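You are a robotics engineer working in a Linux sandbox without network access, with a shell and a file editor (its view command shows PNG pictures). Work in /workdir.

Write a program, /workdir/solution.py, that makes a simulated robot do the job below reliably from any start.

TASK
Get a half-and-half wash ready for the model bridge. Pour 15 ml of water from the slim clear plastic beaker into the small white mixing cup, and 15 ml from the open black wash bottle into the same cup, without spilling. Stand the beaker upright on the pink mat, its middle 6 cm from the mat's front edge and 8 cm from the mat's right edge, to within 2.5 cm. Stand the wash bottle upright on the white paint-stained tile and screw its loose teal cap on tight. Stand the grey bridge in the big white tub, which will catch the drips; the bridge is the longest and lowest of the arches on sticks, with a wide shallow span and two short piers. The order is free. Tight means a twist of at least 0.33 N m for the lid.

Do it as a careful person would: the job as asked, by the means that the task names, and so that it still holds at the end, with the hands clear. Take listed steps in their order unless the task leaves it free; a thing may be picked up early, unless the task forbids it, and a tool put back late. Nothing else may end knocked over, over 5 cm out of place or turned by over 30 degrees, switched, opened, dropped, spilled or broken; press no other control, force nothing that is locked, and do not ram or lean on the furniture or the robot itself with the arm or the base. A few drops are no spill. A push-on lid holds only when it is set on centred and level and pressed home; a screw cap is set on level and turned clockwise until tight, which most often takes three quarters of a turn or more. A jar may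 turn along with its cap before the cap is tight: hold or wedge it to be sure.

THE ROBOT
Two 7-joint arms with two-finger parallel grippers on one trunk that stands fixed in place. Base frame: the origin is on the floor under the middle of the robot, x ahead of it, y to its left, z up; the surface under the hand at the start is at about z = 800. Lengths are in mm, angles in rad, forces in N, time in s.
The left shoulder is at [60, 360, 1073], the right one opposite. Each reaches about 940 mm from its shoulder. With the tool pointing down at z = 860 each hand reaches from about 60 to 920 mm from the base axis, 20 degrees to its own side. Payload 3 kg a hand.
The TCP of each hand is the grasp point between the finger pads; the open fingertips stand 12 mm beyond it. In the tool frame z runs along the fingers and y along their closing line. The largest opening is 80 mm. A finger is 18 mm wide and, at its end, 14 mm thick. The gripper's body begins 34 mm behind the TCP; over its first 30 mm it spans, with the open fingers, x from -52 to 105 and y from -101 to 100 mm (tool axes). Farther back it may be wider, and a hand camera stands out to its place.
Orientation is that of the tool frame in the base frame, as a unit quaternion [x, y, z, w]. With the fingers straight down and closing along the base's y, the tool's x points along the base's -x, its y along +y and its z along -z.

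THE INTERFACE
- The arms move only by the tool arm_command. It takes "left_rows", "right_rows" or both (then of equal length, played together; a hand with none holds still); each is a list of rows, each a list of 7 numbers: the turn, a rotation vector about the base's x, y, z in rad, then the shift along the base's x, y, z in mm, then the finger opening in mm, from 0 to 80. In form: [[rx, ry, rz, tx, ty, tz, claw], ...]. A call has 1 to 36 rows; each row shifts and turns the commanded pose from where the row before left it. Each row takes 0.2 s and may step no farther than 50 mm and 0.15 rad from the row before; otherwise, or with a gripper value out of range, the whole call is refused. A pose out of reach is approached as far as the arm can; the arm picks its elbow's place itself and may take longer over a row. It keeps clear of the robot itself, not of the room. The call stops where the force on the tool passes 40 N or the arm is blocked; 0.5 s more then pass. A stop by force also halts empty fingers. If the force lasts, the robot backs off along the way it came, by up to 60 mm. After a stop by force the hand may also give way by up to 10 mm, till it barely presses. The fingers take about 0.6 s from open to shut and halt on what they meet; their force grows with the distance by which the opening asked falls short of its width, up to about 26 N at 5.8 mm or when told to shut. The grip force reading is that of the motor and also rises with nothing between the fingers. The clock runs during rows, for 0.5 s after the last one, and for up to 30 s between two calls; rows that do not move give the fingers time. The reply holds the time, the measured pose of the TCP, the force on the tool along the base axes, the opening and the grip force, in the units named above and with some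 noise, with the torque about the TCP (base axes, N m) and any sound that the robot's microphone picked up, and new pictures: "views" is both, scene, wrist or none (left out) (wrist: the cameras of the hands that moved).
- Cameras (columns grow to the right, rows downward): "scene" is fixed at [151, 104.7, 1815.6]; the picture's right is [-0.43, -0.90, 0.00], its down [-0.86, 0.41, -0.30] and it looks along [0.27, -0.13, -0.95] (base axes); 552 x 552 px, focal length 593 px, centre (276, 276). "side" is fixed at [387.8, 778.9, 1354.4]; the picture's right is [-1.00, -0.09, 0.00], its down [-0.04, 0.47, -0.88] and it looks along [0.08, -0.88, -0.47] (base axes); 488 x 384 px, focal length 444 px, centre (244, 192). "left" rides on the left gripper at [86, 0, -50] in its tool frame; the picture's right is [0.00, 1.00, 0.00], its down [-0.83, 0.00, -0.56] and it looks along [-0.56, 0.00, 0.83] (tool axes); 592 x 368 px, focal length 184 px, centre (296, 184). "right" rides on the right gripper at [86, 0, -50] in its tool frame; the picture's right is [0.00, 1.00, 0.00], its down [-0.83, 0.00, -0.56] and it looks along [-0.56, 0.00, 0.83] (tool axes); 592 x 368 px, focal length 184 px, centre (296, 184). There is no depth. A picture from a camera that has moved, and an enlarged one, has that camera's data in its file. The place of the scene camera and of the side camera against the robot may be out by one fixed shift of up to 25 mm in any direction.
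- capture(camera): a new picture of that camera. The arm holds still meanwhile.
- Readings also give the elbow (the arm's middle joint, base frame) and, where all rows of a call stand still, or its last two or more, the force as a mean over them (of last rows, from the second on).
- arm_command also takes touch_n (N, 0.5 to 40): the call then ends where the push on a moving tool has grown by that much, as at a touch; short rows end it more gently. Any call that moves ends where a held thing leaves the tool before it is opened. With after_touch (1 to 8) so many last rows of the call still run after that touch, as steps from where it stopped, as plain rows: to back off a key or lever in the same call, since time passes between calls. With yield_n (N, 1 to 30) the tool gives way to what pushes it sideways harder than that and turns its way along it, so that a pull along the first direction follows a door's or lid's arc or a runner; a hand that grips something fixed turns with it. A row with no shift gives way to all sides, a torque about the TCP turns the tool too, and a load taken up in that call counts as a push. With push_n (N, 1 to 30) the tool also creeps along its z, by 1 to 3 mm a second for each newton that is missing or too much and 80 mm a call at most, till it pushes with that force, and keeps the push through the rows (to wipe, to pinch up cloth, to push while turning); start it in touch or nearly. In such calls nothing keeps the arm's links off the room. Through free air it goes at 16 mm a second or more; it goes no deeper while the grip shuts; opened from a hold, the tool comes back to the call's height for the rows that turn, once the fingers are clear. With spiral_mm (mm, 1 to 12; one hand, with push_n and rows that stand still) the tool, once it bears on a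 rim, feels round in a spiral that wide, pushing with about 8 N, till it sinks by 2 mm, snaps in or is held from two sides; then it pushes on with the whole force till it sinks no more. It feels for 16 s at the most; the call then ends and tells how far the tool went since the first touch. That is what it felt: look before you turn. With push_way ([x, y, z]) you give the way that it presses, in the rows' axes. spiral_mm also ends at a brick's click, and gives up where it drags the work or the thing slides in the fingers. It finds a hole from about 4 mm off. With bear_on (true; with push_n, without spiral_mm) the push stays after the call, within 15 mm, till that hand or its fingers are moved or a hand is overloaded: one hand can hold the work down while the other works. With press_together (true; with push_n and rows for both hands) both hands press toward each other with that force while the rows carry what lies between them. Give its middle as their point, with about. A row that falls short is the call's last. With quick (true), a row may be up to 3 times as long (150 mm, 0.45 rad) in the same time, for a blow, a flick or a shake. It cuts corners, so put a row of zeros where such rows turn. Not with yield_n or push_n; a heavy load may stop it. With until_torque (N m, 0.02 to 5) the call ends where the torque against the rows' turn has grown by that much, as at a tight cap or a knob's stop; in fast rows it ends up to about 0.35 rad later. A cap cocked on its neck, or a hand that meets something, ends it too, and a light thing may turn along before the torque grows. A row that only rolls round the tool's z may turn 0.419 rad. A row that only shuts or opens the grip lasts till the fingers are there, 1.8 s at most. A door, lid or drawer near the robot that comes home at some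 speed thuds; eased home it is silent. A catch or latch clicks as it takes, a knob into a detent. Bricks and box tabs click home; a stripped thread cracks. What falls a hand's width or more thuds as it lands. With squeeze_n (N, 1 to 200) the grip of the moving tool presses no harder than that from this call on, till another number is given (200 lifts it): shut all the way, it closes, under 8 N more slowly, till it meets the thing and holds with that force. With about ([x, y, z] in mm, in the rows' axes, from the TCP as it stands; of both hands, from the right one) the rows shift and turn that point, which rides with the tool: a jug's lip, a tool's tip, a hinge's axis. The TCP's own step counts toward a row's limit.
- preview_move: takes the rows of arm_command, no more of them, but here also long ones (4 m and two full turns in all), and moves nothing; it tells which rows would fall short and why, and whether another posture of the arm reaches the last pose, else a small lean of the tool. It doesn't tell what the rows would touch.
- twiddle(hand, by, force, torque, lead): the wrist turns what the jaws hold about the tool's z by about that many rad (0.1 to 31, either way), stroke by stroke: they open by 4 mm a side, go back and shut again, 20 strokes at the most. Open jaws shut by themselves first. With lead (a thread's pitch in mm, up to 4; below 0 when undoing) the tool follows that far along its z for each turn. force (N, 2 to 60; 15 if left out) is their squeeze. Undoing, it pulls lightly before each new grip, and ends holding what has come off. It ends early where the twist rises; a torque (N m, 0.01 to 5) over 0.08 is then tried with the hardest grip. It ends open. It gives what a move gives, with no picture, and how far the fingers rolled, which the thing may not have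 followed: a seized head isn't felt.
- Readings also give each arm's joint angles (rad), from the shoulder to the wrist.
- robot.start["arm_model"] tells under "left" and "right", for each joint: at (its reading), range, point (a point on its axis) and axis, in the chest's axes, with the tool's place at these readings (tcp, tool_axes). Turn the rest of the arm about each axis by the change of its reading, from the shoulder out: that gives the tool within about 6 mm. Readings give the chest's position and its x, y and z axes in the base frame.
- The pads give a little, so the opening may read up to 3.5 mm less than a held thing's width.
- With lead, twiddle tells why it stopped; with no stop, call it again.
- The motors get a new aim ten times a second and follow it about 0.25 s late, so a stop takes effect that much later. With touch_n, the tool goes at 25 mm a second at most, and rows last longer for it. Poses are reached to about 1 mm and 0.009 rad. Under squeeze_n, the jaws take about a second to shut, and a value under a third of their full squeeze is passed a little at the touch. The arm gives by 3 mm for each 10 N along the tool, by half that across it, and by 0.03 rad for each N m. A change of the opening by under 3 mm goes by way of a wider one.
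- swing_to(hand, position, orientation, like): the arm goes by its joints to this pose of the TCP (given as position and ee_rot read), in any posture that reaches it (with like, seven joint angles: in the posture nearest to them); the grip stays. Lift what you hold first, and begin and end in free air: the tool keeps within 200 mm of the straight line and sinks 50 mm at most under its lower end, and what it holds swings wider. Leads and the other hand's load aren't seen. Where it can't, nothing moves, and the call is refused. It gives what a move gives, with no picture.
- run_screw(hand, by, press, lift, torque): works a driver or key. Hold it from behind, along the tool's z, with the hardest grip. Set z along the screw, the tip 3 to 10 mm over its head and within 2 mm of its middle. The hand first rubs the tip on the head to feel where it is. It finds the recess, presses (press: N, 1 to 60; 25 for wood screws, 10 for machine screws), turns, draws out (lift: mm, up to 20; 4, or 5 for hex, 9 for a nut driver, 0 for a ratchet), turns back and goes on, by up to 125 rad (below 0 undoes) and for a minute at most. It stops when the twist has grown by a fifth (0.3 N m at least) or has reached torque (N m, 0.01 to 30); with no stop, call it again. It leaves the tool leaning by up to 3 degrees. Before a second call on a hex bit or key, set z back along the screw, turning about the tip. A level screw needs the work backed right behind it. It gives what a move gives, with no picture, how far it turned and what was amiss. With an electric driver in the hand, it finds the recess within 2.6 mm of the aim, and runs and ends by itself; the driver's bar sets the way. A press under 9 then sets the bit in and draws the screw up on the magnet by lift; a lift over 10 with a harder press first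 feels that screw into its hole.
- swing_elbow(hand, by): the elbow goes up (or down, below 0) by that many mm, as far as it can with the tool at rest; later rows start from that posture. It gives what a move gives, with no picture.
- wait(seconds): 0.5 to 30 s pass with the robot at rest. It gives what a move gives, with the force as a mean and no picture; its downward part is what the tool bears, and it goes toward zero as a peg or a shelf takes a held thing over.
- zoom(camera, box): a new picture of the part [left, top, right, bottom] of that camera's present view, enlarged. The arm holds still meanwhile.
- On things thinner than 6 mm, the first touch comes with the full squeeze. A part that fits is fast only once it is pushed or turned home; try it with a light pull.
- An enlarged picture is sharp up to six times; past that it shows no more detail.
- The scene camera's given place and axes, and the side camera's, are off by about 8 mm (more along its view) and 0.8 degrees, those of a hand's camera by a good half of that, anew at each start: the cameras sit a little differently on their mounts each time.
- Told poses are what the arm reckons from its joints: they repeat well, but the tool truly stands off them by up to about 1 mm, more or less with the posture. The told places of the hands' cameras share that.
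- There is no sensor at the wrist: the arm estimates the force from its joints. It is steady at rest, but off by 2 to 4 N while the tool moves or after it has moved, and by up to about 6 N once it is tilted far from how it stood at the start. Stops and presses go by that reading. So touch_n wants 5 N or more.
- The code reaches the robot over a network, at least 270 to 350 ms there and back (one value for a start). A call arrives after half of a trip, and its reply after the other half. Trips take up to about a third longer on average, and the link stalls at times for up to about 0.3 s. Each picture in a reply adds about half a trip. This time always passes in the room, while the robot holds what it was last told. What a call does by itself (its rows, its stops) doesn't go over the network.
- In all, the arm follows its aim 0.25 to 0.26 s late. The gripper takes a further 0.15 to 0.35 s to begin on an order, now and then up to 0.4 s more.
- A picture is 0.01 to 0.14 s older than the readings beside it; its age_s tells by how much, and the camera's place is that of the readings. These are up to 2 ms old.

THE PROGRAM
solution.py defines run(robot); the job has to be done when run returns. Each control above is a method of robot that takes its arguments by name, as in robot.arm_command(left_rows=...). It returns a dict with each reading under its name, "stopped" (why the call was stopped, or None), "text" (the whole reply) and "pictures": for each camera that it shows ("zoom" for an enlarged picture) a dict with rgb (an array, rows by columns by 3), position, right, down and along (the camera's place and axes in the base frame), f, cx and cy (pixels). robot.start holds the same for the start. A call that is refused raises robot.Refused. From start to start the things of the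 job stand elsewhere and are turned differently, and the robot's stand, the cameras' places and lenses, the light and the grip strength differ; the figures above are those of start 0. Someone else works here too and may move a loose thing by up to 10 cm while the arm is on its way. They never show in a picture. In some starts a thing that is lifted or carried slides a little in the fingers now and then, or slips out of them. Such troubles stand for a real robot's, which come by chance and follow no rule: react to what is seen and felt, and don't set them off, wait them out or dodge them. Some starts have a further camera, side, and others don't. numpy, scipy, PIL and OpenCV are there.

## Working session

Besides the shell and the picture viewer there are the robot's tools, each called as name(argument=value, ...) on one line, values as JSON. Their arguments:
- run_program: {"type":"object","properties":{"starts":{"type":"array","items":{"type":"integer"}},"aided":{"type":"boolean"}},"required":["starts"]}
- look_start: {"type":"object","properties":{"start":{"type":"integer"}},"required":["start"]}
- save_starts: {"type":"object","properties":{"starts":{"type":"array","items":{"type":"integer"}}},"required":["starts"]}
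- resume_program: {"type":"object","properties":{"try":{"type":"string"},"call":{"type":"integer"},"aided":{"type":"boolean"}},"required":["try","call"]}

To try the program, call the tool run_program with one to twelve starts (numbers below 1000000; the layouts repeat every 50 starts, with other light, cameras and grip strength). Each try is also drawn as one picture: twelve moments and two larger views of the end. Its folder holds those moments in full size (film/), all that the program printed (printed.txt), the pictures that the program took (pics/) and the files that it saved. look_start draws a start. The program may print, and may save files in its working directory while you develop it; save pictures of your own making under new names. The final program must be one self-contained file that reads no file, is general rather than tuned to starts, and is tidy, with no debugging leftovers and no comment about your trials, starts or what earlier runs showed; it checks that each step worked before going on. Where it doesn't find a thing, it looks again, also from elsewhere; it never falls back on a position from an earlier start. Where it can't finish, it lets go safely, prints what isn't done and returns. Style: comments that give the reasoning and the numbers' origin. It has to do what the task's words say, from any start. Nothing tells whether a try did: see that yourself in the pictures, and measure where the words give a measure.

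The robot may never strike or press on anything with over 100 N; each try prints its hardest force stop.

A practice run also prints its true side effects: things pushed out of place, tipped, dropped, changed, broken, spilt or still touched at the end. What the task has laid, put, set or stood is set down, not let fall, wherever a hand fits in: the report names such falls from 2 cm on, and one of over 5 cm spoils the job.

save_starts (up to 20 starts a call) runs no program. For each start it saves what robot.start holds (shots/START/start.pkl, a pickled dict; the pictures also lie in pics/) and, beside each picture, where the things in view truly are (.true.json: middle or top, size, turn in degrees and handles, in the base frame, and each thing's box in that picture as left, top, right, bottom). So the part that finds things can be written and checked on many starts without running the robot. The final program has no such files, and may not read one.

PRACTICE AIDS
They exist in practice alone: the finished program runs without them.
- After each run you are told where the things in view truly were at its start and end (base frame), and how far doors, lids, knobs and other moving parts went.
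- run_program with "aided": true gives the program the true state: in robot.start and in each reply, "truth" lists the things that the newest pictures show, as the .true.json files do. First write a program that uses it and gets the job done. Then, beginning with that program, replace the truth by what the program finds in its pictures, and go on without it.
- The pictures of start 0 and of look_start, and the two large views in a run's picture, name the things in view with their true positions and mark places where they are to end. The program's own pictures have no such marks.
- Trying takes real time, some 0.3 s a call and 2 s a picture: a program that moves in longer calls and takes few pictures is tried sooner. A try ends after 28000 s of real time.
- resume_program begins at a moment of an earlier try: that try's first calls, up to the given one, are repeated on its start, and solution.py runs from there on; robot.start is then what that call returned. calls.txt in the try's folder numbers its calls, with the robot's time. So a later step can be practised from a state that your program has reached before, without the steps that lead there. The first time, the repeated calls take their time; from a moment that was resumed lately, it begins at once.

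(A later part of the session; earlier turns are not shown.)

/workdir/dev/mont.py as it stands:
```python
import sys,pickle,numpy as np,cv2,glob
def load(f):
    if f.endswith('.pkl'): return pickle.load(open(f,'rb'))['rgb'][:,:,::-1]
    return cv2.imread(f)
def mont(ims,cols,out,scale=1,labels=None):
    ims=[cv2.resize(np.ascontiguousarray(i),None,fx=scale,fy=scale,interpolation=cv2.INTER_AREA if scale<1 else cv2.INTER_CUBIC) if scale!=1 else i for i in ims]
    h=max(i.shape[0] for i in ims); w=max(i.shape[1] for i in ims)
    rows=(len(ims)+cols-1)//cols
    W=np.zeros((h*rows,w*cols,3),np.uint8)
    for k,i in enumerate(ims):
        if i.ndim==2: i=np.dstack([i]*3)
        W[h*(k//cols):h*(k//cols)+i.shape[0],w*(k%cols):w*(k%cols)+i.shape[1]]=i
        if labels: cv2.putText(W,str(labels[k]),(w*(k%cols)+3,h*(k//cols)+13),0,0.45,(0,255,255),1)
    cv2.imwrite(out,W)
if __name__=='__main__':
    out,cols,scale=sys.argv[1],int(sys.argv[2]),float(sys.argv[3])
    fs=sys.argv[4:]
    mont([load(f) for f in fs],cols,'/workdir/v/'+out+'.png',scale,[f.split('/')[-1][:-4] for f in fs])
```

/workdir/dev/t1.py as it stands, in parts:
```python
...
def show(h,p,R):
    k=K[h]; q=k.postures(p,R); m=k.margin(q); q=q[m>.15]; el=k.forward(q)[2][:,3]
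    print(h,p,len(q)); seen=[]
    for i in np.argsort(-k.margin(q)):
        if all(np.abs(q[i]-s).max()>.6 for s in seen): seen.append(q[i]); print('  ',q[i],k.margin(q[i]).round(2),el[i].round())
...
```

View /workdir/v/a.png

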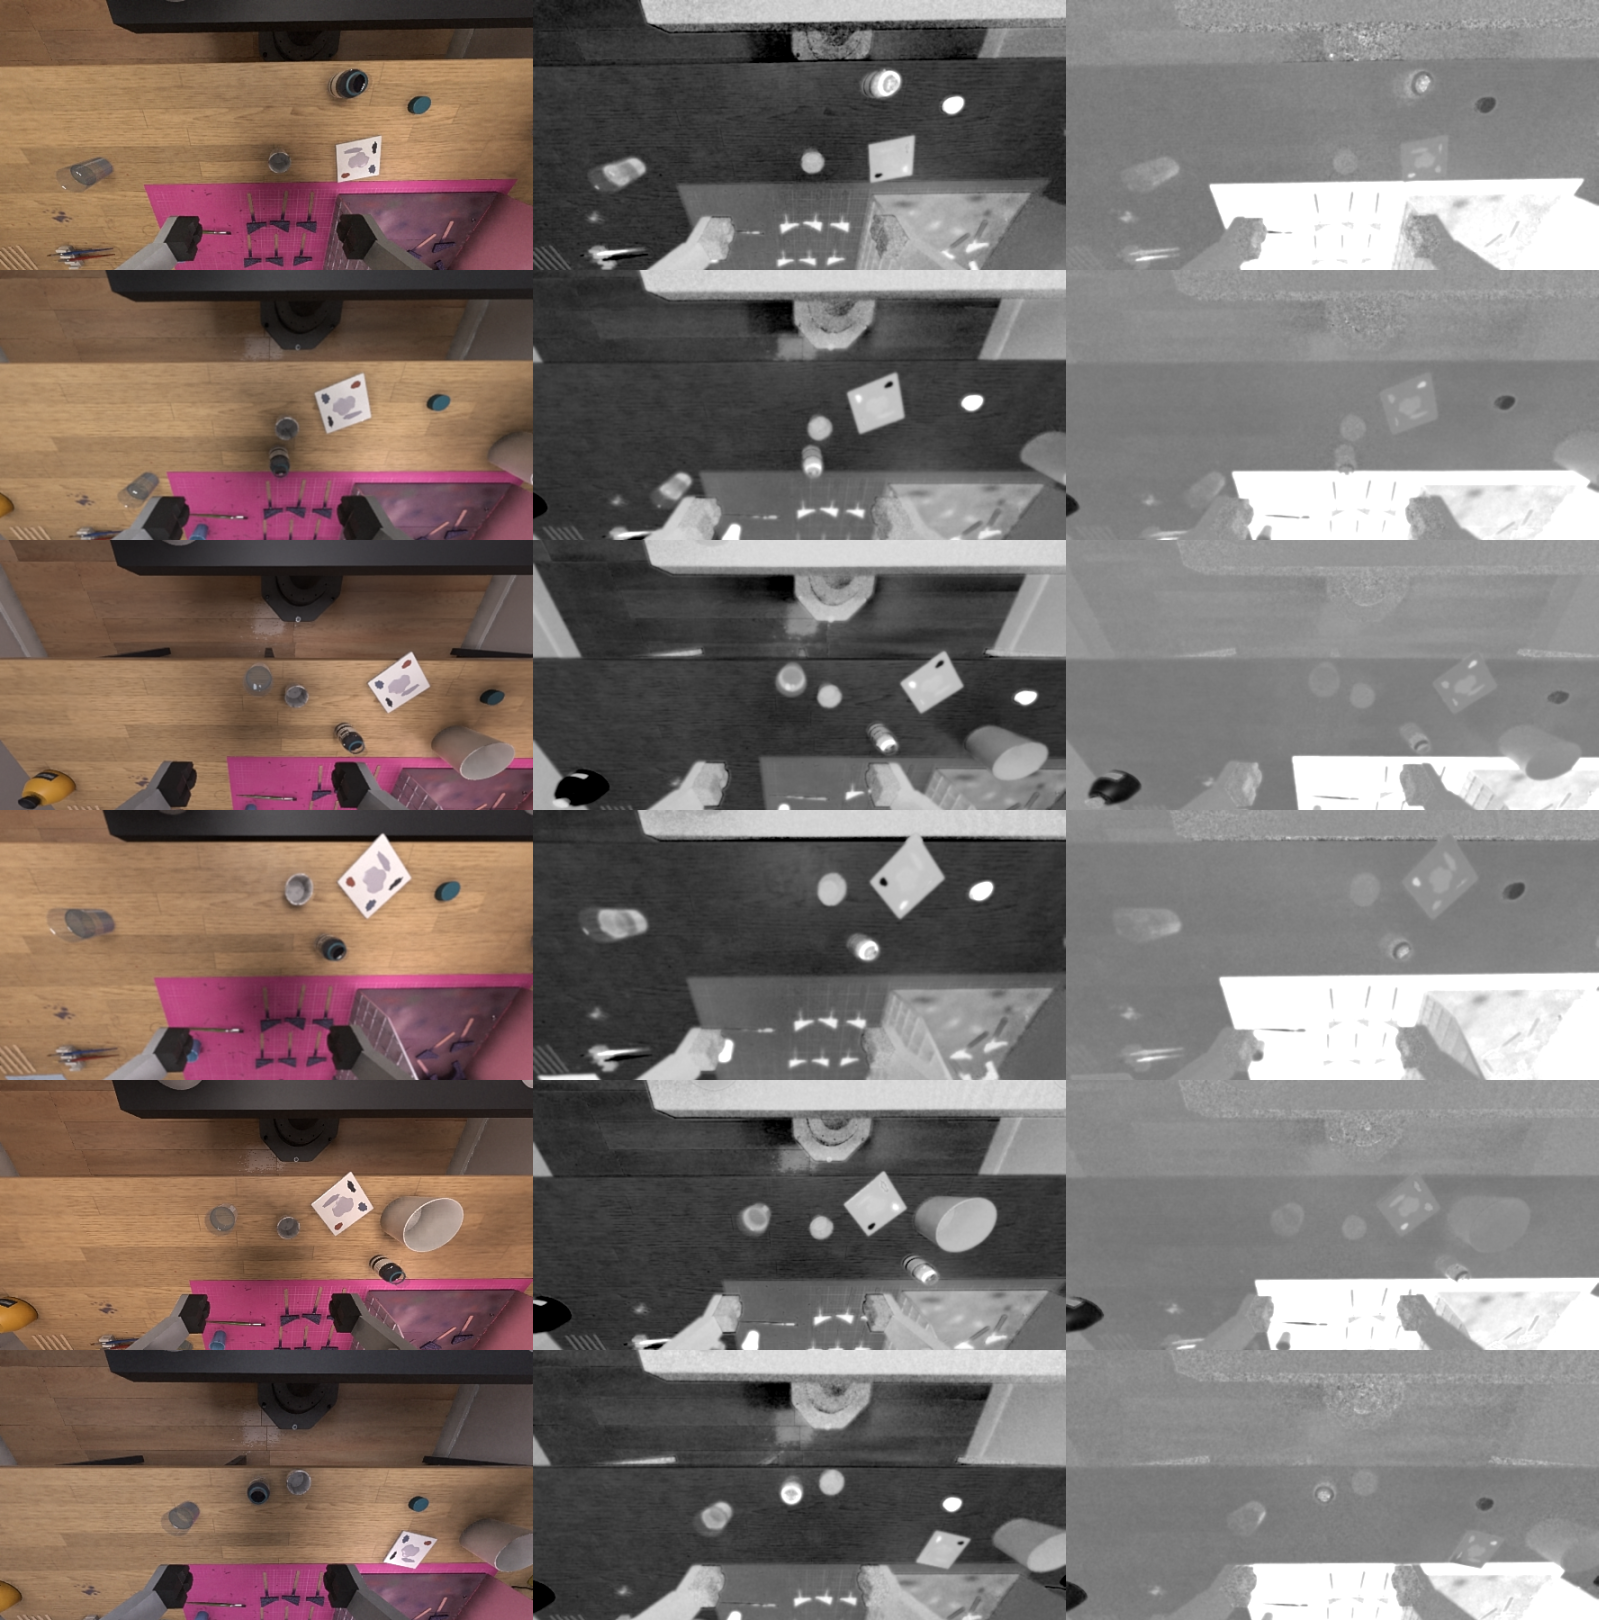

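```bash
mkdir -p /workdir/dev/src; cd /workdir/dev; cat > src/a_head.py <<'E'
"""Mix a half-and-half wash, put its vessels away and stand the model bridge in the tub.

The hand cameras first survey the bench and calibrate themselves on its grain. Each step then
plans the hand, its headings and the arm's posture against a model of the bench, looks again from
close by before it grips, pours or sets down, and checks what came of it.

Lengths are in mm, in the base frame. Headings, pitches and tilts are in degrees, joints in rad.
"""
import itertools

import cv2
import numpy as np
from scipy.optimize import least_squares
from scipy.spatial.transform import Rotation

TABLE = 800.0
MAT_THICKNESS = 2.0
HANDS = ("left", "right")
UP = np.array([0.0, 0.0, 1.0])


class Trouble(Exception):
    """A step cannot go on as it was planned."""


# ---------------------------------------------------------------------------------- geometry

def unit(heading):
    """The level direction with that heading."""
    a = np.radians(heading)
    return np.stack([np.cos(a), np.sin(a), np.zeros_like(a)], -1)


def aim(heading, pitch):
    """Tool axes with the camera's side toward heading and the fingers closing level.

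    At pitch 0 the fingers point down; as it grows they point along the heading, camera on top.
    """
    heading, pitch = np.broadcast_arrays(np.asarray(heading, float), np.radians(pitch))
    ahead, c, s = unit(heading), np.cos(pitch)[..., None], np.sin(pitch)[..., None]
    x, z = c * ahead + s * UP, s * ahead - c * UP
    return np.stack([x, np.cross(z, x), z], -1)


def at_height(point, z):
    return np.array([point[0], point[1], z], float)


def grid(xs, ys, z):
    x, y = np.meshgrid(xs, ys, indexing="ij")
    return np.stack([x, y, np.full(x.shape, float(z))], -1)


def norm(v):
    return np.linalg.norm(v, axis=-1)


def ramp(value, zero, one):
    """A soft threshold: 0 at zero, 1 at one."""
    return np.clip((value - zero) / (one - zero), 0, 1)


E
cat > src/b_view.py <<'E'
# ---------------------------------------------------------------------------------- pictures

class View:
    """A picture of a hand camera, with the camera's pose corrected for how it sits on its mount."""

    def __init__(self, picture, mount, wood=(0.0, 0.0), gap=80.0):
        axes = np.array([picture[k] for k in ("right", "down", "along")]).T
        axes = Rotation.from_matrix(axes).as_matrix()
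        self.origin = np.array(picture["position"]) + axes @ mount[:3]
        self.axes = axes @ Rotation.from_rotvec(mount[3:]).as_matrix()
        self.rgb, self.f = picture["rgb"], picture["f"]
        self.centre = np.array([picture["cx"], picture["cy"]]) - 0.5
        self.wood, self.gap, self._maps = wood, gap, None

    def pixel(self, points):
        d = (points - self.origin) @ self.axes
        return self.centre + self.f * d[..., :2] / np.maximum(d[..., 2:], 1.0)

    def on_table(self, pixels):
        rays = np.c_[(pixels - self.centre) / self.f, np.ones(len(pixels))] @ self.axes.T
        return self.origin + rays * (TABLE - self.origin[2]) / rays[:, 2:]

    def sample(self, points):
        """Lightness, blueness, pinkness and visibility (0 to 1) where these points show."""
        if self._maps is None:
            self._maps = self._make_maps()
        uv = self.pixel(points).astype(np.float32).reshape(-1, 2)
        count = len(uv)
        uv = np.resize(uv, (count // 1000 + 1, 1000, 2))      # remap limits a map's sides
        values = cv2.remap(self._maps, uv, None, cv2.INTER_LINEAR).reshape(-1, 4)[:count]
        return values.T.reshape(4, *points.shape[:-1])

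    def _make_maps(self):
        # Colour ratios against the bare wood cancel exposure, shade and the camera's cast. The
        # mat is 0.75 pinker and 0.14 bluer than the wood; that share is taken out, so that
        # blueness is 0 on both, 0.3 through water, 0.45 on white or grey and 1.1 on teal.
        r, g, b = np.log(cv2.GaussianBlur(self.rgb.astype(np.float32), (0, 0), 0.6) + 4).transpose(2, 0, 1)
        pink = (r + b) / 2 - g - self.wood[1]
        blue = b - r - self.wood[0] - 0.19 * pink
        # The gripper's body and fingers, traced in the picture, in units of the focal length.
        free = np.ones(r.shape, np.float32)
        inner, outer, root = self.gap / 250 - 0.04, self.gap / 200 + 0.28, self.gap / 150 + 0.72
        for s in (-1, 1):
            shape = [(s * inner, 0.21), (s * outer, 0.21), (s * root, 0.72), (s * 2, 0.72), (s * 2, 2),
                     (0, 2), (0, 0.72), (s * inner, 0.72)]
            cv2.fillPoly(free, [np.int32(self.centre + self.f * np.array(shape))], 0)
        return np.dstack([(r + g + b) / 3, blue, pink, free]).astype(np.float32)


def wood_colour(pictures):
    """Blueness and pinkness of the bench's wood (red over green over blue) in one camera."""
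    points = grid(np.arange(250, 600, 10), np.arange(-600, 600, 10), TABLE)
    _, blue, pink, free = np.hstack([View(p, np.zeros(6)).sample(points) for p in pictures])
    wood = (free > 0.9) & (blue < -0.25) & (np.abs(pink) < 0.15)
    return np.median(blue[wood]), np.median(pink[wood])


def grain_matches(views, search):
    """Pairs of pixels in two views that show the same patch of wood, each with a weight matrix."""
    cell, half = 1.5, 14                    # 40 mm patches hold enough grain to be told apart
    points = grid(np.arange(170, 720, cell), np.arange(-700, 700, cell), TABLE)
    grain, usable = [], []
    for view in views:
        light, blue, pink, free = view.sample(points)
        grain.append(cv2.GaussianBlur(light, (0, 0), 0.6) - cv2.GaussianBlur(light, (0, 0), 5))
        steep = norm(points - view.origin) < 1.5 * (view.origin[2] - TABLE)
        wood = (free > 0.9) & steep & (np.abs(blue) < 0.15) & (np.abs(pink) < 0.15)
        usable.append(cv2.blur(wood.astype(np.float32), (2 * half + 7,) * 2) > 0.99)
    matches, wide = [], half + search
    for a, b in itertools.combinations(range(len(views)), 2):
        for i, j in np.argwhere((usable[a] & usable[b])[wide:-wide:half, wide:-wide:half]) * half + wide:
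            fit = cv2.matchTemplate(grain[b][i - wide:i + wide + 1, j - wide:j + wide + 1],
                                    grain[a][i - half:i + half + 1, j - half:j + half + 1], cv2.TM_CCOEFF_NORMED)
            r, c = np.unravel_index(fit.argmax(), fit.shape)
            if fit[r, c] < 0.65 or min(r, c) == 0 or max(r, c) == 2 * search:
                continue
            # The peak's curvature gives its place between cells, and tells that a match says
            # little along the grain.
            n = fit[r - 1:r + 2, c - 1:c + 2].astype(float)
            mixed = (n[2, 2] + n[0, 0] - n[0, 2] - n[2, 0]) / 4
            curve = -np.array([[n[2, 1] + n[0, 1] - 2 * n[1, 1], mixed], [mixed, n[1, 2] + n[1, 0] - 2 * n[1, 1]]])
            sharp, ways = np.linalg.eigh(curve)
            if sharp[0] < 0.002:
                continue
            shift = np.array([r, c]) - search + np.linalg.solve(curve, [n[2, 1] - n[0, 1], n[1, 2] - n[1, 0]]) / 2
            weight = (ways * np.sqrt(np.minimum(sharp / (1.02 - fit[r, c]), 1))).T
            matches.append((a, b, views[a].pixel(points[i, j]),
                            views[b].pixel(points[i, j] + at_height(shift * cell, 0)), weight))
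    return matches


def calibrate(pictures, wood):
    """The shift and turn of a camera on its mount under which its views of the table agree."""
    mount = np.zeros(6)
    for search in (14, 4):
        matches = grain_matches([View(p, mount, wood) for p in pictures], search)
        if len(matches) < 40:
            raise Trouble("too little of the bench is in view to calibrate a hand camera")
        first, second, pixels_a, pixels_b, weights = map(np.array, zip(*matches))

        def misses(guess):
            miss = np.zeros((len(first), 3))
            for k, picture in enumerate(pictures):
                view = View(picture, guess)
                miss[first == k] += view.on_table(pixels_a[first == k])
                miss[second == k] -= view.on_table(pixels_b[second == k])
            return (weights @ miss[:, :2, None]).ravel()

        for scale in (2, 0.3):
            mount = least_squares(misses, mount, loss="cauchy", f_scale=scale, x_scale=[1] * 3 + [0.003] * 3).x
    return mount


def find_mat_corner(views):
    """The front right corner of the pink mat, whose edges run along the bench's."""
    xs, ys = np.arange(300, 900, 2.0), np.arange(-800, 800, 2.0)
    _, _, pink, free = np.stack([v.sample(grid(xs, ys, TABLE + MAT_THICKNESS)) for v in views], 1)
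    seen = free > 0.9
    mat = ((pink > 0.37) & seen).sum(0) > 0.5 * np.maximum(seen.sum(0), 1)
    rows = np.flatnonzero(mat.sum(1) * 2 > 500)                  # the mat is 940 wide
    if not len(rows):
        raise Trouble("the pink mat is not in view")
    columns = np.flatnonzero(mat[rows[0]:rows[0] + 60].mean(0) > 0.5)
    return np.array([xs[rows[0]] - 1, ys[columns[0]] - 1, TABLE])


E
cat > src/c_things.py <<'E'
# ---------------------------------------------------------------------------------- things

class Thing:
    """A thing of known shape and colour. place is the middle of its foot, once it is found."""

    yaws = (0.0,)

    def __init__(self, name, radius, height, colour, contrast):
        self.name, self.radius, self.height = name, radius, height
        self.colour, self.contrast = colour, contrast
        self.place, self.yaw = None, 0.0

    def match(self, views, places, yaws, reach):
        """How well the thing would explain the pictures (about 0 to 1) at each of these poses.

        Its outline has to show as a step in blueness, between points reach pixels inside and
        outside of it, and the band inside has to have its colour.
        """
        total, count = np.zeros((2, len(places)))
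        for view in views:
            points, normals, weights = self.outline(view.origin, places, yaws)
            pixel = normals * (norm(points - view.origin) / view.f)[..., None]
            inside, outside = view.sample(points - reach * pixel), view.sample(points + reach * pixel)
            deep = view.sample(points - 6 * normals)
            seen = weights * inside[3] * outside[3]
            share = seen / (seen.sum(1, keepdims=True) + 1e-6)
            edge = (share * np.clip((inside[1] - outside[1]) / self.contrast, -0.3, 1)).sum(1)
            darker = (share * outside[0]).sum(1, keepdims=True) - deep[0]
            colour = (share * self.colour(deep[1], darker)).sum(1)
            trust = ramp(seen.sum(1) / weights.sum(1), 0.55, 0.85)
            total += trust * edge * colour
            count += trust
        return total / np.maximum(count, min(len(views), 2))

    def search(self, views, places, yaws=None):
        """The best of these places and yaws, refined; and its match."""
        middle = np.stack([v.sample(places + UP * self.height / 2) for v in views], 1)
        plain = (middle[1] < 0.08) * middle[3]
        places = places[plain.sum(0) <= 0.4 * middle[3].sum(0)]
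        if not len(places):
            return None, 0.0, 0.0
        yaws = np.array(self.yaws if yaws is None else yaws, float)
        scores = np.array([self.match(views, places, np.full(len(places), yaw), 2.5) for yaw in yaws])
        k, i = np.unravel_index(scores.argmax(), scores.shape)
        place, yaw = places[i], yaws[k]
        for step, reach in ((2.0, 2.0), (0.8, 1.0), (0.25, 0.7)):
            span = step * np.arange(-3, 4)
            turns = yaw + (span if len(self.yaws) > 1 else np.zeros(1))
            near = np.tile(place + grid(span, span, 0).reshape(-1, 3), (len(turns), 1))
            turns = np.repeat(turns, 49)
            best = self.match(views, near, turns, reach).argmax()
            place, yaw = near[best], turns[best]
        return place, yaw, self.match(views, place[None], np.array([yaw]), 2.5)[0]


class Round(Thing):
    """A round thing; what shows of it clearly is a cone (foot radius, top radius, height)."""

    def __init__(self, name, radius, height, cone, colour, contrast):
        super().__init__(name, radius, height, colour, contrast)
        self.cone = cone

    def outline(self, eye, places, yaws):
        """The far half of the top, the near half of the foot and the two sides between them."""
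        foot, top, height = self.cone
        away = places - eye
        level = np.hypot(away[:, 0], away[:, 1]) + 1e-6
        graze = np.arccos(np.clip(((top - foot) / height * away[:, 2] - foot) / level, -1, 1))[:, None]
        ring, side = np.linspace(-np.pi, np.pi, 36, endpoint=False) + 0 * graze, np.linspace(0.1, 0.9, 6) + 0 * graze
        angle = np.hstack([ring, graze + 0 * side, -graze + 0 * side])
        rise = np.hstack([np.abs(ring) <= graze, side, side])[..., None]
        normals = unit(np.degrees(angle + np.arctan2(away[:, 1:2], away[:, :1])))
        points = places[:, None] + normals * (foot + rise * (top - foot)) + rise * height * UP
        length = np.sin(graze) * (level / norm(away))[:, None] * height / top + 0 * side
        return points, normals, np.hstack([np.ones_like(ring), length, length])


class Flat(Thing):
    """A flat thing, given by its corners counterclockwise."""

    def __init__(self, name, corners, height, yaws, colour, contrast):
        corners = np.array([at_height(c, 0) for c in corners])
        super().__init__(name, norm(corners).max(), height, colour, contrast)
        self.yaws, points, normals = yaws, [], []
        for a, b in zip(corners, np.roll(corners, -1, 0)):
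            n = max(1, int(norm(b - a) / 9))
            points += [a + (b - a) * (k + 0.5) / n for k in range(n)]
            normals += [np.cross(b - a, UP) / norm(b - a)] * n
        self.points, self.normals = np.array(points), np.array(normals)

    def outline(self, eye, places, yaws):
        """The lower edge of the sides that face the camera, the upper edge of the others."""
        axes = np.stack([unit(yaws), unit(yaws + 90)], 1)
        points, normals = places[:, None] + self.points[:, :2] @ axes, self.normals[:, :2] @ axes
        hidden = ((points - eye) * normals).sum(-1, keepdims=True) > 0
        return points + hidden * self.height * UP, normals, np.ones(points.shape[:2])


def white(blue, darker):
    return ramp(blue, 0.28, 0.36) * ramp(blue, 0.70, 0.58) * ramp(darker, 1.1, 0.7)


def bright(blue, darker):
    return white(blue, darker) * ramp(darker, 0.0, -0.2)


def water(blue, darker):
    return ramp(blue, 0.04, 0.12) * ramp(blue, 0.46, 0.38) * ramp(darker, 0.8, 0.5)


def black(blue, darker):
    return ramp(blue, 0.15, 0.3) * (0.3 + 0.7 * ramp(darker, 0.4, 0.8))


def teal(blue, darker):
    return ramp(blue, 0.7, 0.9)


def slate(blue, darker):
    return ramp(blue, 0.35, 0.5) * ramp(darker, 0.0, 0.25)


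E
cat > s4.py <<'E'
import pickle,time,sys
exec(''.join(open('src/'+f).read() for f in('a_head.py','b_view.py','c_things.py')))
L=lambda f:pickle.load(open(f,'rb'))
np.set_printoptions(precision=1,suppress=True,linewidth=170)
F=L('fix8.pkl'); out={}
for s in (1,3,7,10,13,17,18,36,41,47):
    S=L(f'../runs/008_start{s}/survey.pkl'); T=S['truth']; V=[]
    for h in HANDS:
        t=time.time(); w=wood_colour(S[h]); m=calibrate(S[h],w); m2=calibrate(S[h][1:],w); out[s,h]=m,w
        print(s,h,len(grain_matches([View(p,m,w) for p in S[h]],4)),(m-F[s,h])[:3],np.degrees(m-F[s,h])[3:]*10,(m2-m)[:3],round(time.time()-t,1))
        V+=[View(p,m,w) for p in S[h]]
    print('  corner',find_mat_corner(V)-np.array(T['craft mat']['centre'])+[300,470,0])
pickle.dump(out,open('fix8b.pkl','wb'))
E
python3 s4.py
```

```text
1 left 715 [ 0.2 -0.9 -0.1] [-1.3 -0.2 -0.1] [ 0.1 -0.2  0.1] 5.0
1 right 1168 [-0.2 -0.2 -0. ] [-0.3  0.3  0. ] [-0. -0. -0.] 4.8
  corner [1. 1. 8.]
3 left 902 [-0.  -0.5 -0.1] [-0.7  0.1  0.1] [ 0.   0.1 -0.3] 4.5
3 right 1306 [-0.2  0.2 -0.1] [0.3 0.3 0.2] [-0.  -0.  -0.1] 4.5
  corner [1. 1. 8.]
7 left 1006 [ 0.1 -0.2  0. ] [-0.2 -0.1 -0. ] [ 0.1 -0.4  0.3] 6.7
7 right 980 [0.1 0.3 0.1] [ 0.4 -0.2  0. ] [-0.2 -0.2 -0. ] 5.4
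  corner [-1.  1.  8.]
10 left 1206 [ 0.7 -0.4 -0.7] [-1.2 -1.3 -0.3] [ 0.5  0.5 -0.3] 3.6
10 right 1411 [ 0.1 -0.   0. ] [-0.1 -0.3  0. ] [-0.1 -0.1 -0.2] 4.2
  corner [1. 1. 8.]
13 left 1101 [ 0.  -0.9 -0.5] [-1.4 -0.1  0.1] [ 0.4 -2.1  1. ] 3.6
13 right 997 [ 0.  -0.3 -0.1] [-0.4 -0.1  0.1] [-0.1 -0.1 -0.1] 3.5
  corner [-1.  3.  8.]
17 left 710 [ 0.1 -0.7 -0.4] [-1.  -0.2 -0. ] [-0.  0. -0.] 3.2
17 right 1199 [-0.  -0.2  0.1] [-0.2  0.1 -0.1] [0.2 0.1 0.5] 3.8
  corner [ 1. -1.  8.]
18 left 908 [-0.2 -1.3 -0.1] [-2.2  0.5  0.2] [-0.2  0.6 -0.5] 3.8
18 right 1368 [-0.  -0.1 -0.1] [-0.2 -0.1  0.1] [ 0.1  0.9 -0.6] 4.8
  corner [1. 1. 8.]
36 left 1146 [-0.1 -0.5 -0.1] [-0.9  0.2  0. ] [ 0.3 -0.2 -0.5] 5.5
36 right 1171 [ 0.2 -0.3  0. ] [-0.4 -0.3 -0.2] [-0.1  0.2 -0.1] 7.3
  corner [-1.  1.  8.]
41 left 1000 [ 0.1 -0.4 -0.2] [-0.7 -0.2 -0. ] [-0.   0.6 -0.5] 5.1
41 right 869 [ 0.1 -0.2  0.1] [-0.2 -0.2 -0.1] [ 0.1  0.3 -0.2] 4.5
  corner [1. 1. 8.]
47 left 591 [ 0.2 -1.6 -0.3] [-2.4 -0.4 -0.1] [-0.1 -0.7  0.5] 2.8
47 right 1375 [ 0.1 -0.   0. ] [-0.1 -0.2 -0. ] [-0.1  0.4 -0.7] 3.7
  corner [1. 1. 8.]
```

```bash
cd /workdir/dev; cat > s5.py <<'E'
import pickle,time,sys
exec(''.join(open('src/'+f).read() for f in('a_head.py','b_view.py','c_things.py')))
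L=lambda f:pickle.load(open(f,'rb'))
np.set_printoptions(precision=1,suppress=True,linewidth=170)
F=L('fix8b.pkl')
TH={'slop tub':Round('tub',52,80,(45,52,80),white,.35),'palette tile':Flat('tile',[(50,50),(-50,50),(-50,-50),(50,-50)],7,range(0,90,6),bright,.35),
'lid':Round('cap',17,16,(17,17,16),teal,.85),'wash bottle':Round('bottle',22,90,(21.5,21.5,58),black,.35),'mixing cup':Round('cup',24,42,(19,24,42),white,.35),'water beaker':Round('beaker',27.5,72,(23,25,47),water,.15)}
for s in (1,3,7,10,13,17,18,36,41,47):
    S=L(f'../runs/008_start{s}/survey.pkl'); T=S['truth']; V=[View(p,*F[s,h]) for h in HANDS for p in S[h]]
    c=find_mat_corner(V); G=(c+grid(np.arange(-270,120,4),np.arange(-250,1050,4),0)).reshape(-1,3)
    print(s)
    for n,th in TH.items():
        t=time.time(); p,yaw,sc=th.search(V,G); tr=np.array(T[n]['centre']); dt=time.time()-t
        far=G[norm((G-tr)[:,:2])>45]; _,_,s2=th.search(V,far)
        one=[]
        for v in V:
            u=v.pixel(tr)
            if v.sample(tr[None])[3,0]>.9 and 30<u[0]<560 and u[1]>30:
                p1,_,s1=th.search([v],G[norm((G-tr)[:,:2])<130]); one.append('%.1f/%.2f'%(norm((p1-tr)[:2]),s1))
        print('  %-6s'%th.name,(p-tr)[:2],'%.2f other %.2f t %.1f'%(sc,s2,dt),*one)
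E
python3 s5.py
```

```text
1
  tub    [0.1 0. ] 0.57 other 0.14 t 0.9 0.4/0.44 0.7/0.56 0.3/0.70
  tile   [0.6 1.6] 0.95 other 0.17 t 9.8 0.9/1.00 1.7/1.00 1.5/1.00 1.7/1.00 2.1/1.00 4.7/1.00 4.3/1.00
  cap    [0.9 0.2] 0.38 other 0.01 t 0.8 1.1/0.38 2.3/0.39 2.9/0.10 2.7/0.69 1.3/0.49 2.4/0.23
  bottle [1.6 1.5] 0.31 other 0.23 t 0.9 1.9/0.33 2.5/0.32 2.3/0.35 1.7/0.25
  cup    [  19.  -415.1] 0.65 other 0.65 t 0.8 1.6/0.43 2.5/0.38 8.7/0.01 1.8/0.78 2.0/0.63 2.5/0.42 1.9/0.52
  beaker [ 0.1 -0.5] 0.90 other 0.71 t 0.8 1.3/0.91 0.9/0.90 1.0/0.87 1.0/0.99
3
  tub    [0.7 0.5] 0.33 other 0.13 t 0.9 0.9/0.42 1.1/0.22 1.0/0.34 3.1/0.37 3.4/0.31 92.8/0.04
  tile   [0.8 0.6] 0.92 other 0.19 t 9.4 2.0/1.00 3.8/0.82 3.1/0.86 2.1/1.00 1.5/1.00 2.7/1.00 1.6/1.00
  cap    [ 1.5 -1.8] 0.44 other 0.02 t 0.8 2.5/0.75 1.6/0.46 0.6/0.19 2.0/0.59 2.0/0.48 9.8/0.34
  bottle [ 1.3 -0. ] 0.30 other 0.21 t 0.9 1.7/0.38 0.5/0.32 2.1/0.39 1.8/0.17 131.0/0.06
  cup    [  33.4 -354.4] 0.52 other 0.52 t 0.8 2.1/0.49 139.3/0.16 0.8/1.00 125.7/0.40 2.2/0.51
  beaker [-0.2 -0.6] 0.92 other 0.62 t 0.9 2.4/0.96 0.7/0.88 0.2/0.98
7
  tub    [-0.1  0.8] 0.56 other 0.10 t 0.9 1.2/0.48 1.2/0.12 0.8/0.91 1.0/0.48
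  tile   [0.1 0.8] 0.98 other 0.20 t 10.5 0.7/1.00 1.6/1.00 1.3/1.00 0.8/1.00 3.1/1.00 3.2/1.00
  cap    [ 0.3 -0.6] 0.47 other 0.01 t 1.2 1.2/0.90 1.9/0.50 1.6/0.13 2.2/0.48 11.9/0.06
  bottle [  76.8 -335.6] 0.23 other 0.23 t 1.7 0.8/0.29 0.5/0.21 1.3/0.21 1.8/0.30 1.2/0.22 2.9/0.09 22.0/0.25
  cup    [ 157.  -348.2] 0.71 other 0.71 t 1.4 0.9/0.49 1.3/0.37 137.0/0.37 2.0/0.80 102.2/0.47 100.0/0.55
  beaker [-1.6  0.7] 0.85 other 0.76 t 1.4 1.2/0.91
10
  tub    [1.2 0.3] 0.27 other 0.11 t 0.9 1.5/0.33 0.8/0.09 1.2/0.39 2.9/0.17 0.9/0.36 1.1/0.07 2.9/0.23
  tile   [-0.2  0.5] 0.96 other 0.20 t 10.4 0.7/0.99 0.9/1.00 1.4/1.00 1.4/1.00 1.5/0.59 1.5/1.00 2.8/0.90 4.1/0.94
  cap    [0.2 0.2] 0.65 other 0.03 t 0.8 0.9/1.00 5.0/0.38 0.3/0.55 1.3/0.65 0.2/0.94 2.9/0.41
  bottle [1.1 0.5] 0.25 other 0.17 t 0.8 1.9/0.28 9.7/0.05 2.5/0.24 3.4/0.06 1.1/0.30 2.8/0.21 133.2/0.15
  cup    [-39.  -76.8] 0.49 other 0.49 t 1.1 3.5/0.35 93.9/0.65 2.7/0.29 1.1/0.20 0.3/0.90 3.0/0.90 84.2/0.60 82.6/0.57
  beaker [0.1 0. ] 0.73 other 0.61 t 0.9 84.7/0.91 86.8/0.83 0.7/0.96 0.2/0.55
13
  tub    [-0.8  1.1] 0.50 other 0.14 t 0.9 1.5/0.52 1.1/0.34 1.6/0.79 29.0/0.10
  tile   [0.3 0.7] 0.93 other 0.18 t 11.2 1.1/1.00 1.5/1.00 0.7/0.44 1.5/1.00 0.6/1.00 2.6/1.00 5.8/0.98 6.7/0.23
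  cap    [0.3 0.8] 0.50 other 0.01 t 0.7 1.0/0.99 1.0/0.42 1.9/0.41 2.8/0.12 3.1/0.74 0.3/0.51 2.5/0.34
  bottle [-0.1  1.9] 0.30 other 0.18 t 1.2 3.2/0.39 3.3/0.70 28.5/0.25 16.9/0.19
  cup    [ -75.9 -285.9] 0.48 other 0.48 t 0.9 1.0/0.58 1.4/0.47 2.1/0.35 1.2/0.34 1.5/0.81 3.1/0.38 2.6/0.42
  beaker [0.1 0.2] 0.75 other 0.66 t 0.8 0.4/0.94 0.8/0.76 0.7/0.55 1.0/0.82
17
  tub    [ 0.4 -0.7] 0.57 other 0.13 t 1.3 0.8/0.46 1.6/0.36 0.5/0.78
  tile   [-0.1 -1.2] 0.92 other 0.17 t 11.5 1.8/0.95 2.8/0.90 0.6/0.95 0.5/0.88
  cap    [ 0.4 -0.4] 0.38 other 0.02 t 1.0 1.0/0.45 0.6/0.30 1.2/0.14 1.3/0.58
  bottle [ 1.1 -1.4] 0.25 other 0.20 t 1.4 1.2/0.24 0.4/0.24 0.8/0.21 24.1/0.27 1.3/0.33 3.7/0.23 4.1/0.24
  cup    [  53.9 -395.2] 0.57 other 0.57 t 0.7 3.9/0.46 2.0/0.96 127.4/0.43 3.5/0.18
  beaker [ 0.9 -1.5] 0.83 other 0.54 t 0.8 2.7/0.84 1.6/0.82
18
  tub    [-0.4 -0.2] 0.52 other 0.14 t 0.7 0.3/0.38 0.3/0.27 0.8/0.84 0.4/0.57 0.5/0.09
  tile   [0.2 0. ] 0.99 other 0.21 t 7.4 1.1/1.00 1.1/0.99 1.4/0.99 0.8/1.00 2.1/1.00 2.0/1.00
  cap    [ 1.  -0.9] 0.51 other 0.01 t 1.0 1.3/0.97 2.6/0.52 1.0/0.17 1.5/0.59 1.8/0.58 2.5/0.48 18.2/0.31
  bottle [-0.4  0.2] 0.31 other 0.17 t 1.2 15.8/0.34 15.2/0.25 2.8/0.27 25.7/0.23 0.7/0.41 1.3/0.35 1.5/0.31 2.2/0.33
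  cup    [-0.4  1.5] 0.57 other 0.56 t 1.3 76.4/0.66 0.5/0.97 78.6/0.74 77.8/0.55
  beaker [0.5 0.1] 0.70 other 0.55 t 1.6 80.1/0.85 0.5/0.56 0.9/0.73 0.7/0.90 0.4/0.89 1.9/0.59
36
  tub    [0.2 0.5] 0.35 other 0.11 t 2.4 0.7/0.59 0.8/0.29 41.8/0.33 2.2/0.42 3.2/0.13 125.6/0.09
  tile   [-0.2  0.8] 0.81 other 0.18 t 22.7 1.4/0.96 1.5/0.53 4.0/0.44 1.1/1.00 3.5/1.00 4.8/0.68
  cap    [1.  0.6] 0.31 other 0.01 t 1.7 1.5/0.96 0.7/0.22 1.9/0.54 0.7/0.11 113.9/0.00
  bottle [0.8 0.1] 0.25 other 0.20 t 2.4 1.2/0.43 5.2/0.23 77.2/0.14 88.7/0.14 1.3/0.26 7.9/0.19 1.2/0.21 13.8/0.22
  cup    [ -22.6 -132. ] 0.58 other 0.58 t 1.9 2.0/0.49 2.3/0.36 127.9/0.39 1.1/0.98 130.5/0.47 134.4/0.65
  beaker [ 21.9 134.7] 0.70 other 0.70 t 1.9 2.4/0.71 1.5/0.91 90.5/0.44 1.2/0.83 3.2/0.40
41
  tub    [0.8 0.6] 0.41 other 0.12 t 2.0 0.8/0.96 2.6/0.32 1.0/0.06 1.3/0.32 2.2/0.20 3.6/0.21
  tile   [0.4 0.9] 0.92 other 0.19 t 22.8 0.1/1.00 1.2/1.00 1.4/0.98 0.8/1.00 2.7/0.84 4.3/0.86
  cap    [ 0.7 -0.7] 0.51 other 0.01 t 2.2 1.5/0.83 2.0/0.36 5.4/0.43 0.6/0.28 1.1/0.64
  bottle [ 1.  -0.3] 0.25 other 0.18 t 1.5 1.9/0.23 1.3/0.19 1.7/0.19 1.1/0.39 2.1/0.30 14.0/0.30 11.2/0.24
  cup    [  2.2 -81.2] 0.49 other 0.49 t 2.3 82.4/0.64 92.6/0.46 65.4/0.37 80.2/0.63 80.9/0.64 76.2/0.45
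  beaker [-0.1  0.6] 0.69 other 0.61 t 2.0 79.5/0.78 78.5/0.74 71.9/0.86 1.9/0.68 2.5/0.93 0.9/0.75
47
  tub    [-0.4  0.6] 0.46 other 0.13 t 2.2 0.7/0.47 127.6/0.02 0.5/0.68 0.3/0.45 1.0/0.28 5.0/0.13
  tile   [0.6 0.7] 0.89 other 0.17 t 21.7 1.0/1.00 1.7/1.00 0.5/1.00 0.6/1.00 4.0/0.99 5.1/0.89 6.3/0.83
  cap    [ 0.2 -0.3] 0.51 other 0.01 t 0.6 1.0/0.76 2.7/0.46 0.5/0.32 1.9/0.73 2.0/0.59 1.5/0.48 14.2/0.41
  bottle [0.8 0.4] 0.37 other 0.18 t 0.7 2.7/0.42 0.4/0.58 1.3/0.40 11.5/0.26 1.5/0.31
  cup    [0.2 1.8] 0.52 other 0.49 t 0.6 1.4/0.49 4.1/0.35 1.6/0.18 2.3/0.93 1.5/0.96 1.8/0.40 67.9/0.69
  beaker [ 0.3 -0.2] 0.82 other 0.60 t 0.6 0.5/0.84 0.8/0.97 0.3/0.83 3.9/0.73 0.9/0.81
```

```bash
cd /workdir/dev; cat > s6.py <<'E'
import pickle,time,sys
exec(''.join(open('src/'+f).read() for f in('a_head.py','b_view.py','c_things.py')))
from mont import mont
L=lambda f:pickle.load(open(f,'rb'))
np.set_printoptions(precision=2,suppress=True,linewidth=170)
F=L('fix8b.pkl')
D={'slop tub':(52,80),'lid':(17,16),'wash bottle':(21.5,58),'mixing cup':(24,42),'water beaker':(25,47)}
R={n:[] for n in D}; ims={n:[] for n in D}
for s in (1,3,7,10,13,17,18,36,41,47):
    S=L(f'../runs/008_start{s}/survey.pkl'); T=S['truth']; V=[View(p,*F[s,h]) for h in HANDS for p in S[h]]
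    for n,(r,h) in D.items():
        c=at_height(T[n]['centre'],800+h); ring=unit(np.arange(0,360,30.))
        for v in V:
            a=v.sample(np.vstack([c+.35*r*ring,c+.7*r*ring])); o=v.sample(c+ring*(r+25))
            if a[3].min()>.9 and o[3].min()>.9 and norm(c-v.origin)<1.5*(v.origin-c)[2]:
                R[n].append([a[1].mean(),a[1].std(),a[1].min(),np.median(o[0])-a[0].mean()])
                u=v.pixel(c-[0,0,h/2]); k=.012*norm(c-v.origin)
                M=np.array([[k,0,70-k*u[0]],[0,k,70-k*u[1]]])
                ims[n].append(np.vstack([cv2.warpAffine(v.rgb[:,:,::-1],M,(140,140),flags=2),cv2.warpAffine(np.dstack([np.clip(40+v._maps[...,1]*300,0,255).astype(np.uint8)]*3),M,(140,140),flags=2)]))
for n in R: print(n,len(R[n])); print(np.percentile(R[n],[0,5,50,95,100],axis=0).T)
mont(ims['wash bottle'][::3][:11]+ims['mixing cup'][::3][:11]+ims['water beaker'][::2][:22],11,'../v/a.png')
E
python3 s6.py
```

```text
slop tub 20
[[ 0.34  0.35  0.39  0.41  0.41]
 [ 0.01  0.01  0.03  0.04  0.04]
 [ 0.25  0.25  0.32  0.37  0.38]
 [-0.25 -0.2  -0.04  0.21  0.22]]
lid 41
[[0.74 0.76 0.9  1.08 1.11]
 [0.01 0.01 0.03 0.09 0.12]
 [0.68 0.71 0.78 0.99 1.01]
 [0.13 0.17 0.38 0.52 0.53]]
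wash bottle 26
[[0.5  0.51 0.56 0.63 0.64]
 [0.08 0.09 0.13 0.16 0.16]
 [0.09 0.29 0.4  0.46 0.46]
 [0.56 0.6  0.89 1.22 1.28]]
mixing cup 37
[[ 0.39  0.4   0.43  0.45  0.46]
 [ 0.01  0.01  0.02  0.03  0.03]
 [ 0.32  0.34  0.39  0.42  0.43]
 [-0.17 -0.04  0.21  0.46  0.61]]
water beaker 29
[[ 0.29  0.3   0.34  0.46  0.53]
 [ 0.03  0.04  0.05  0.08  0.12]
 [ 0.21  0.22  0.27  0.32  0.35]
 [-0.33 -0.28  0.14  0.29  0.3 ]]
```

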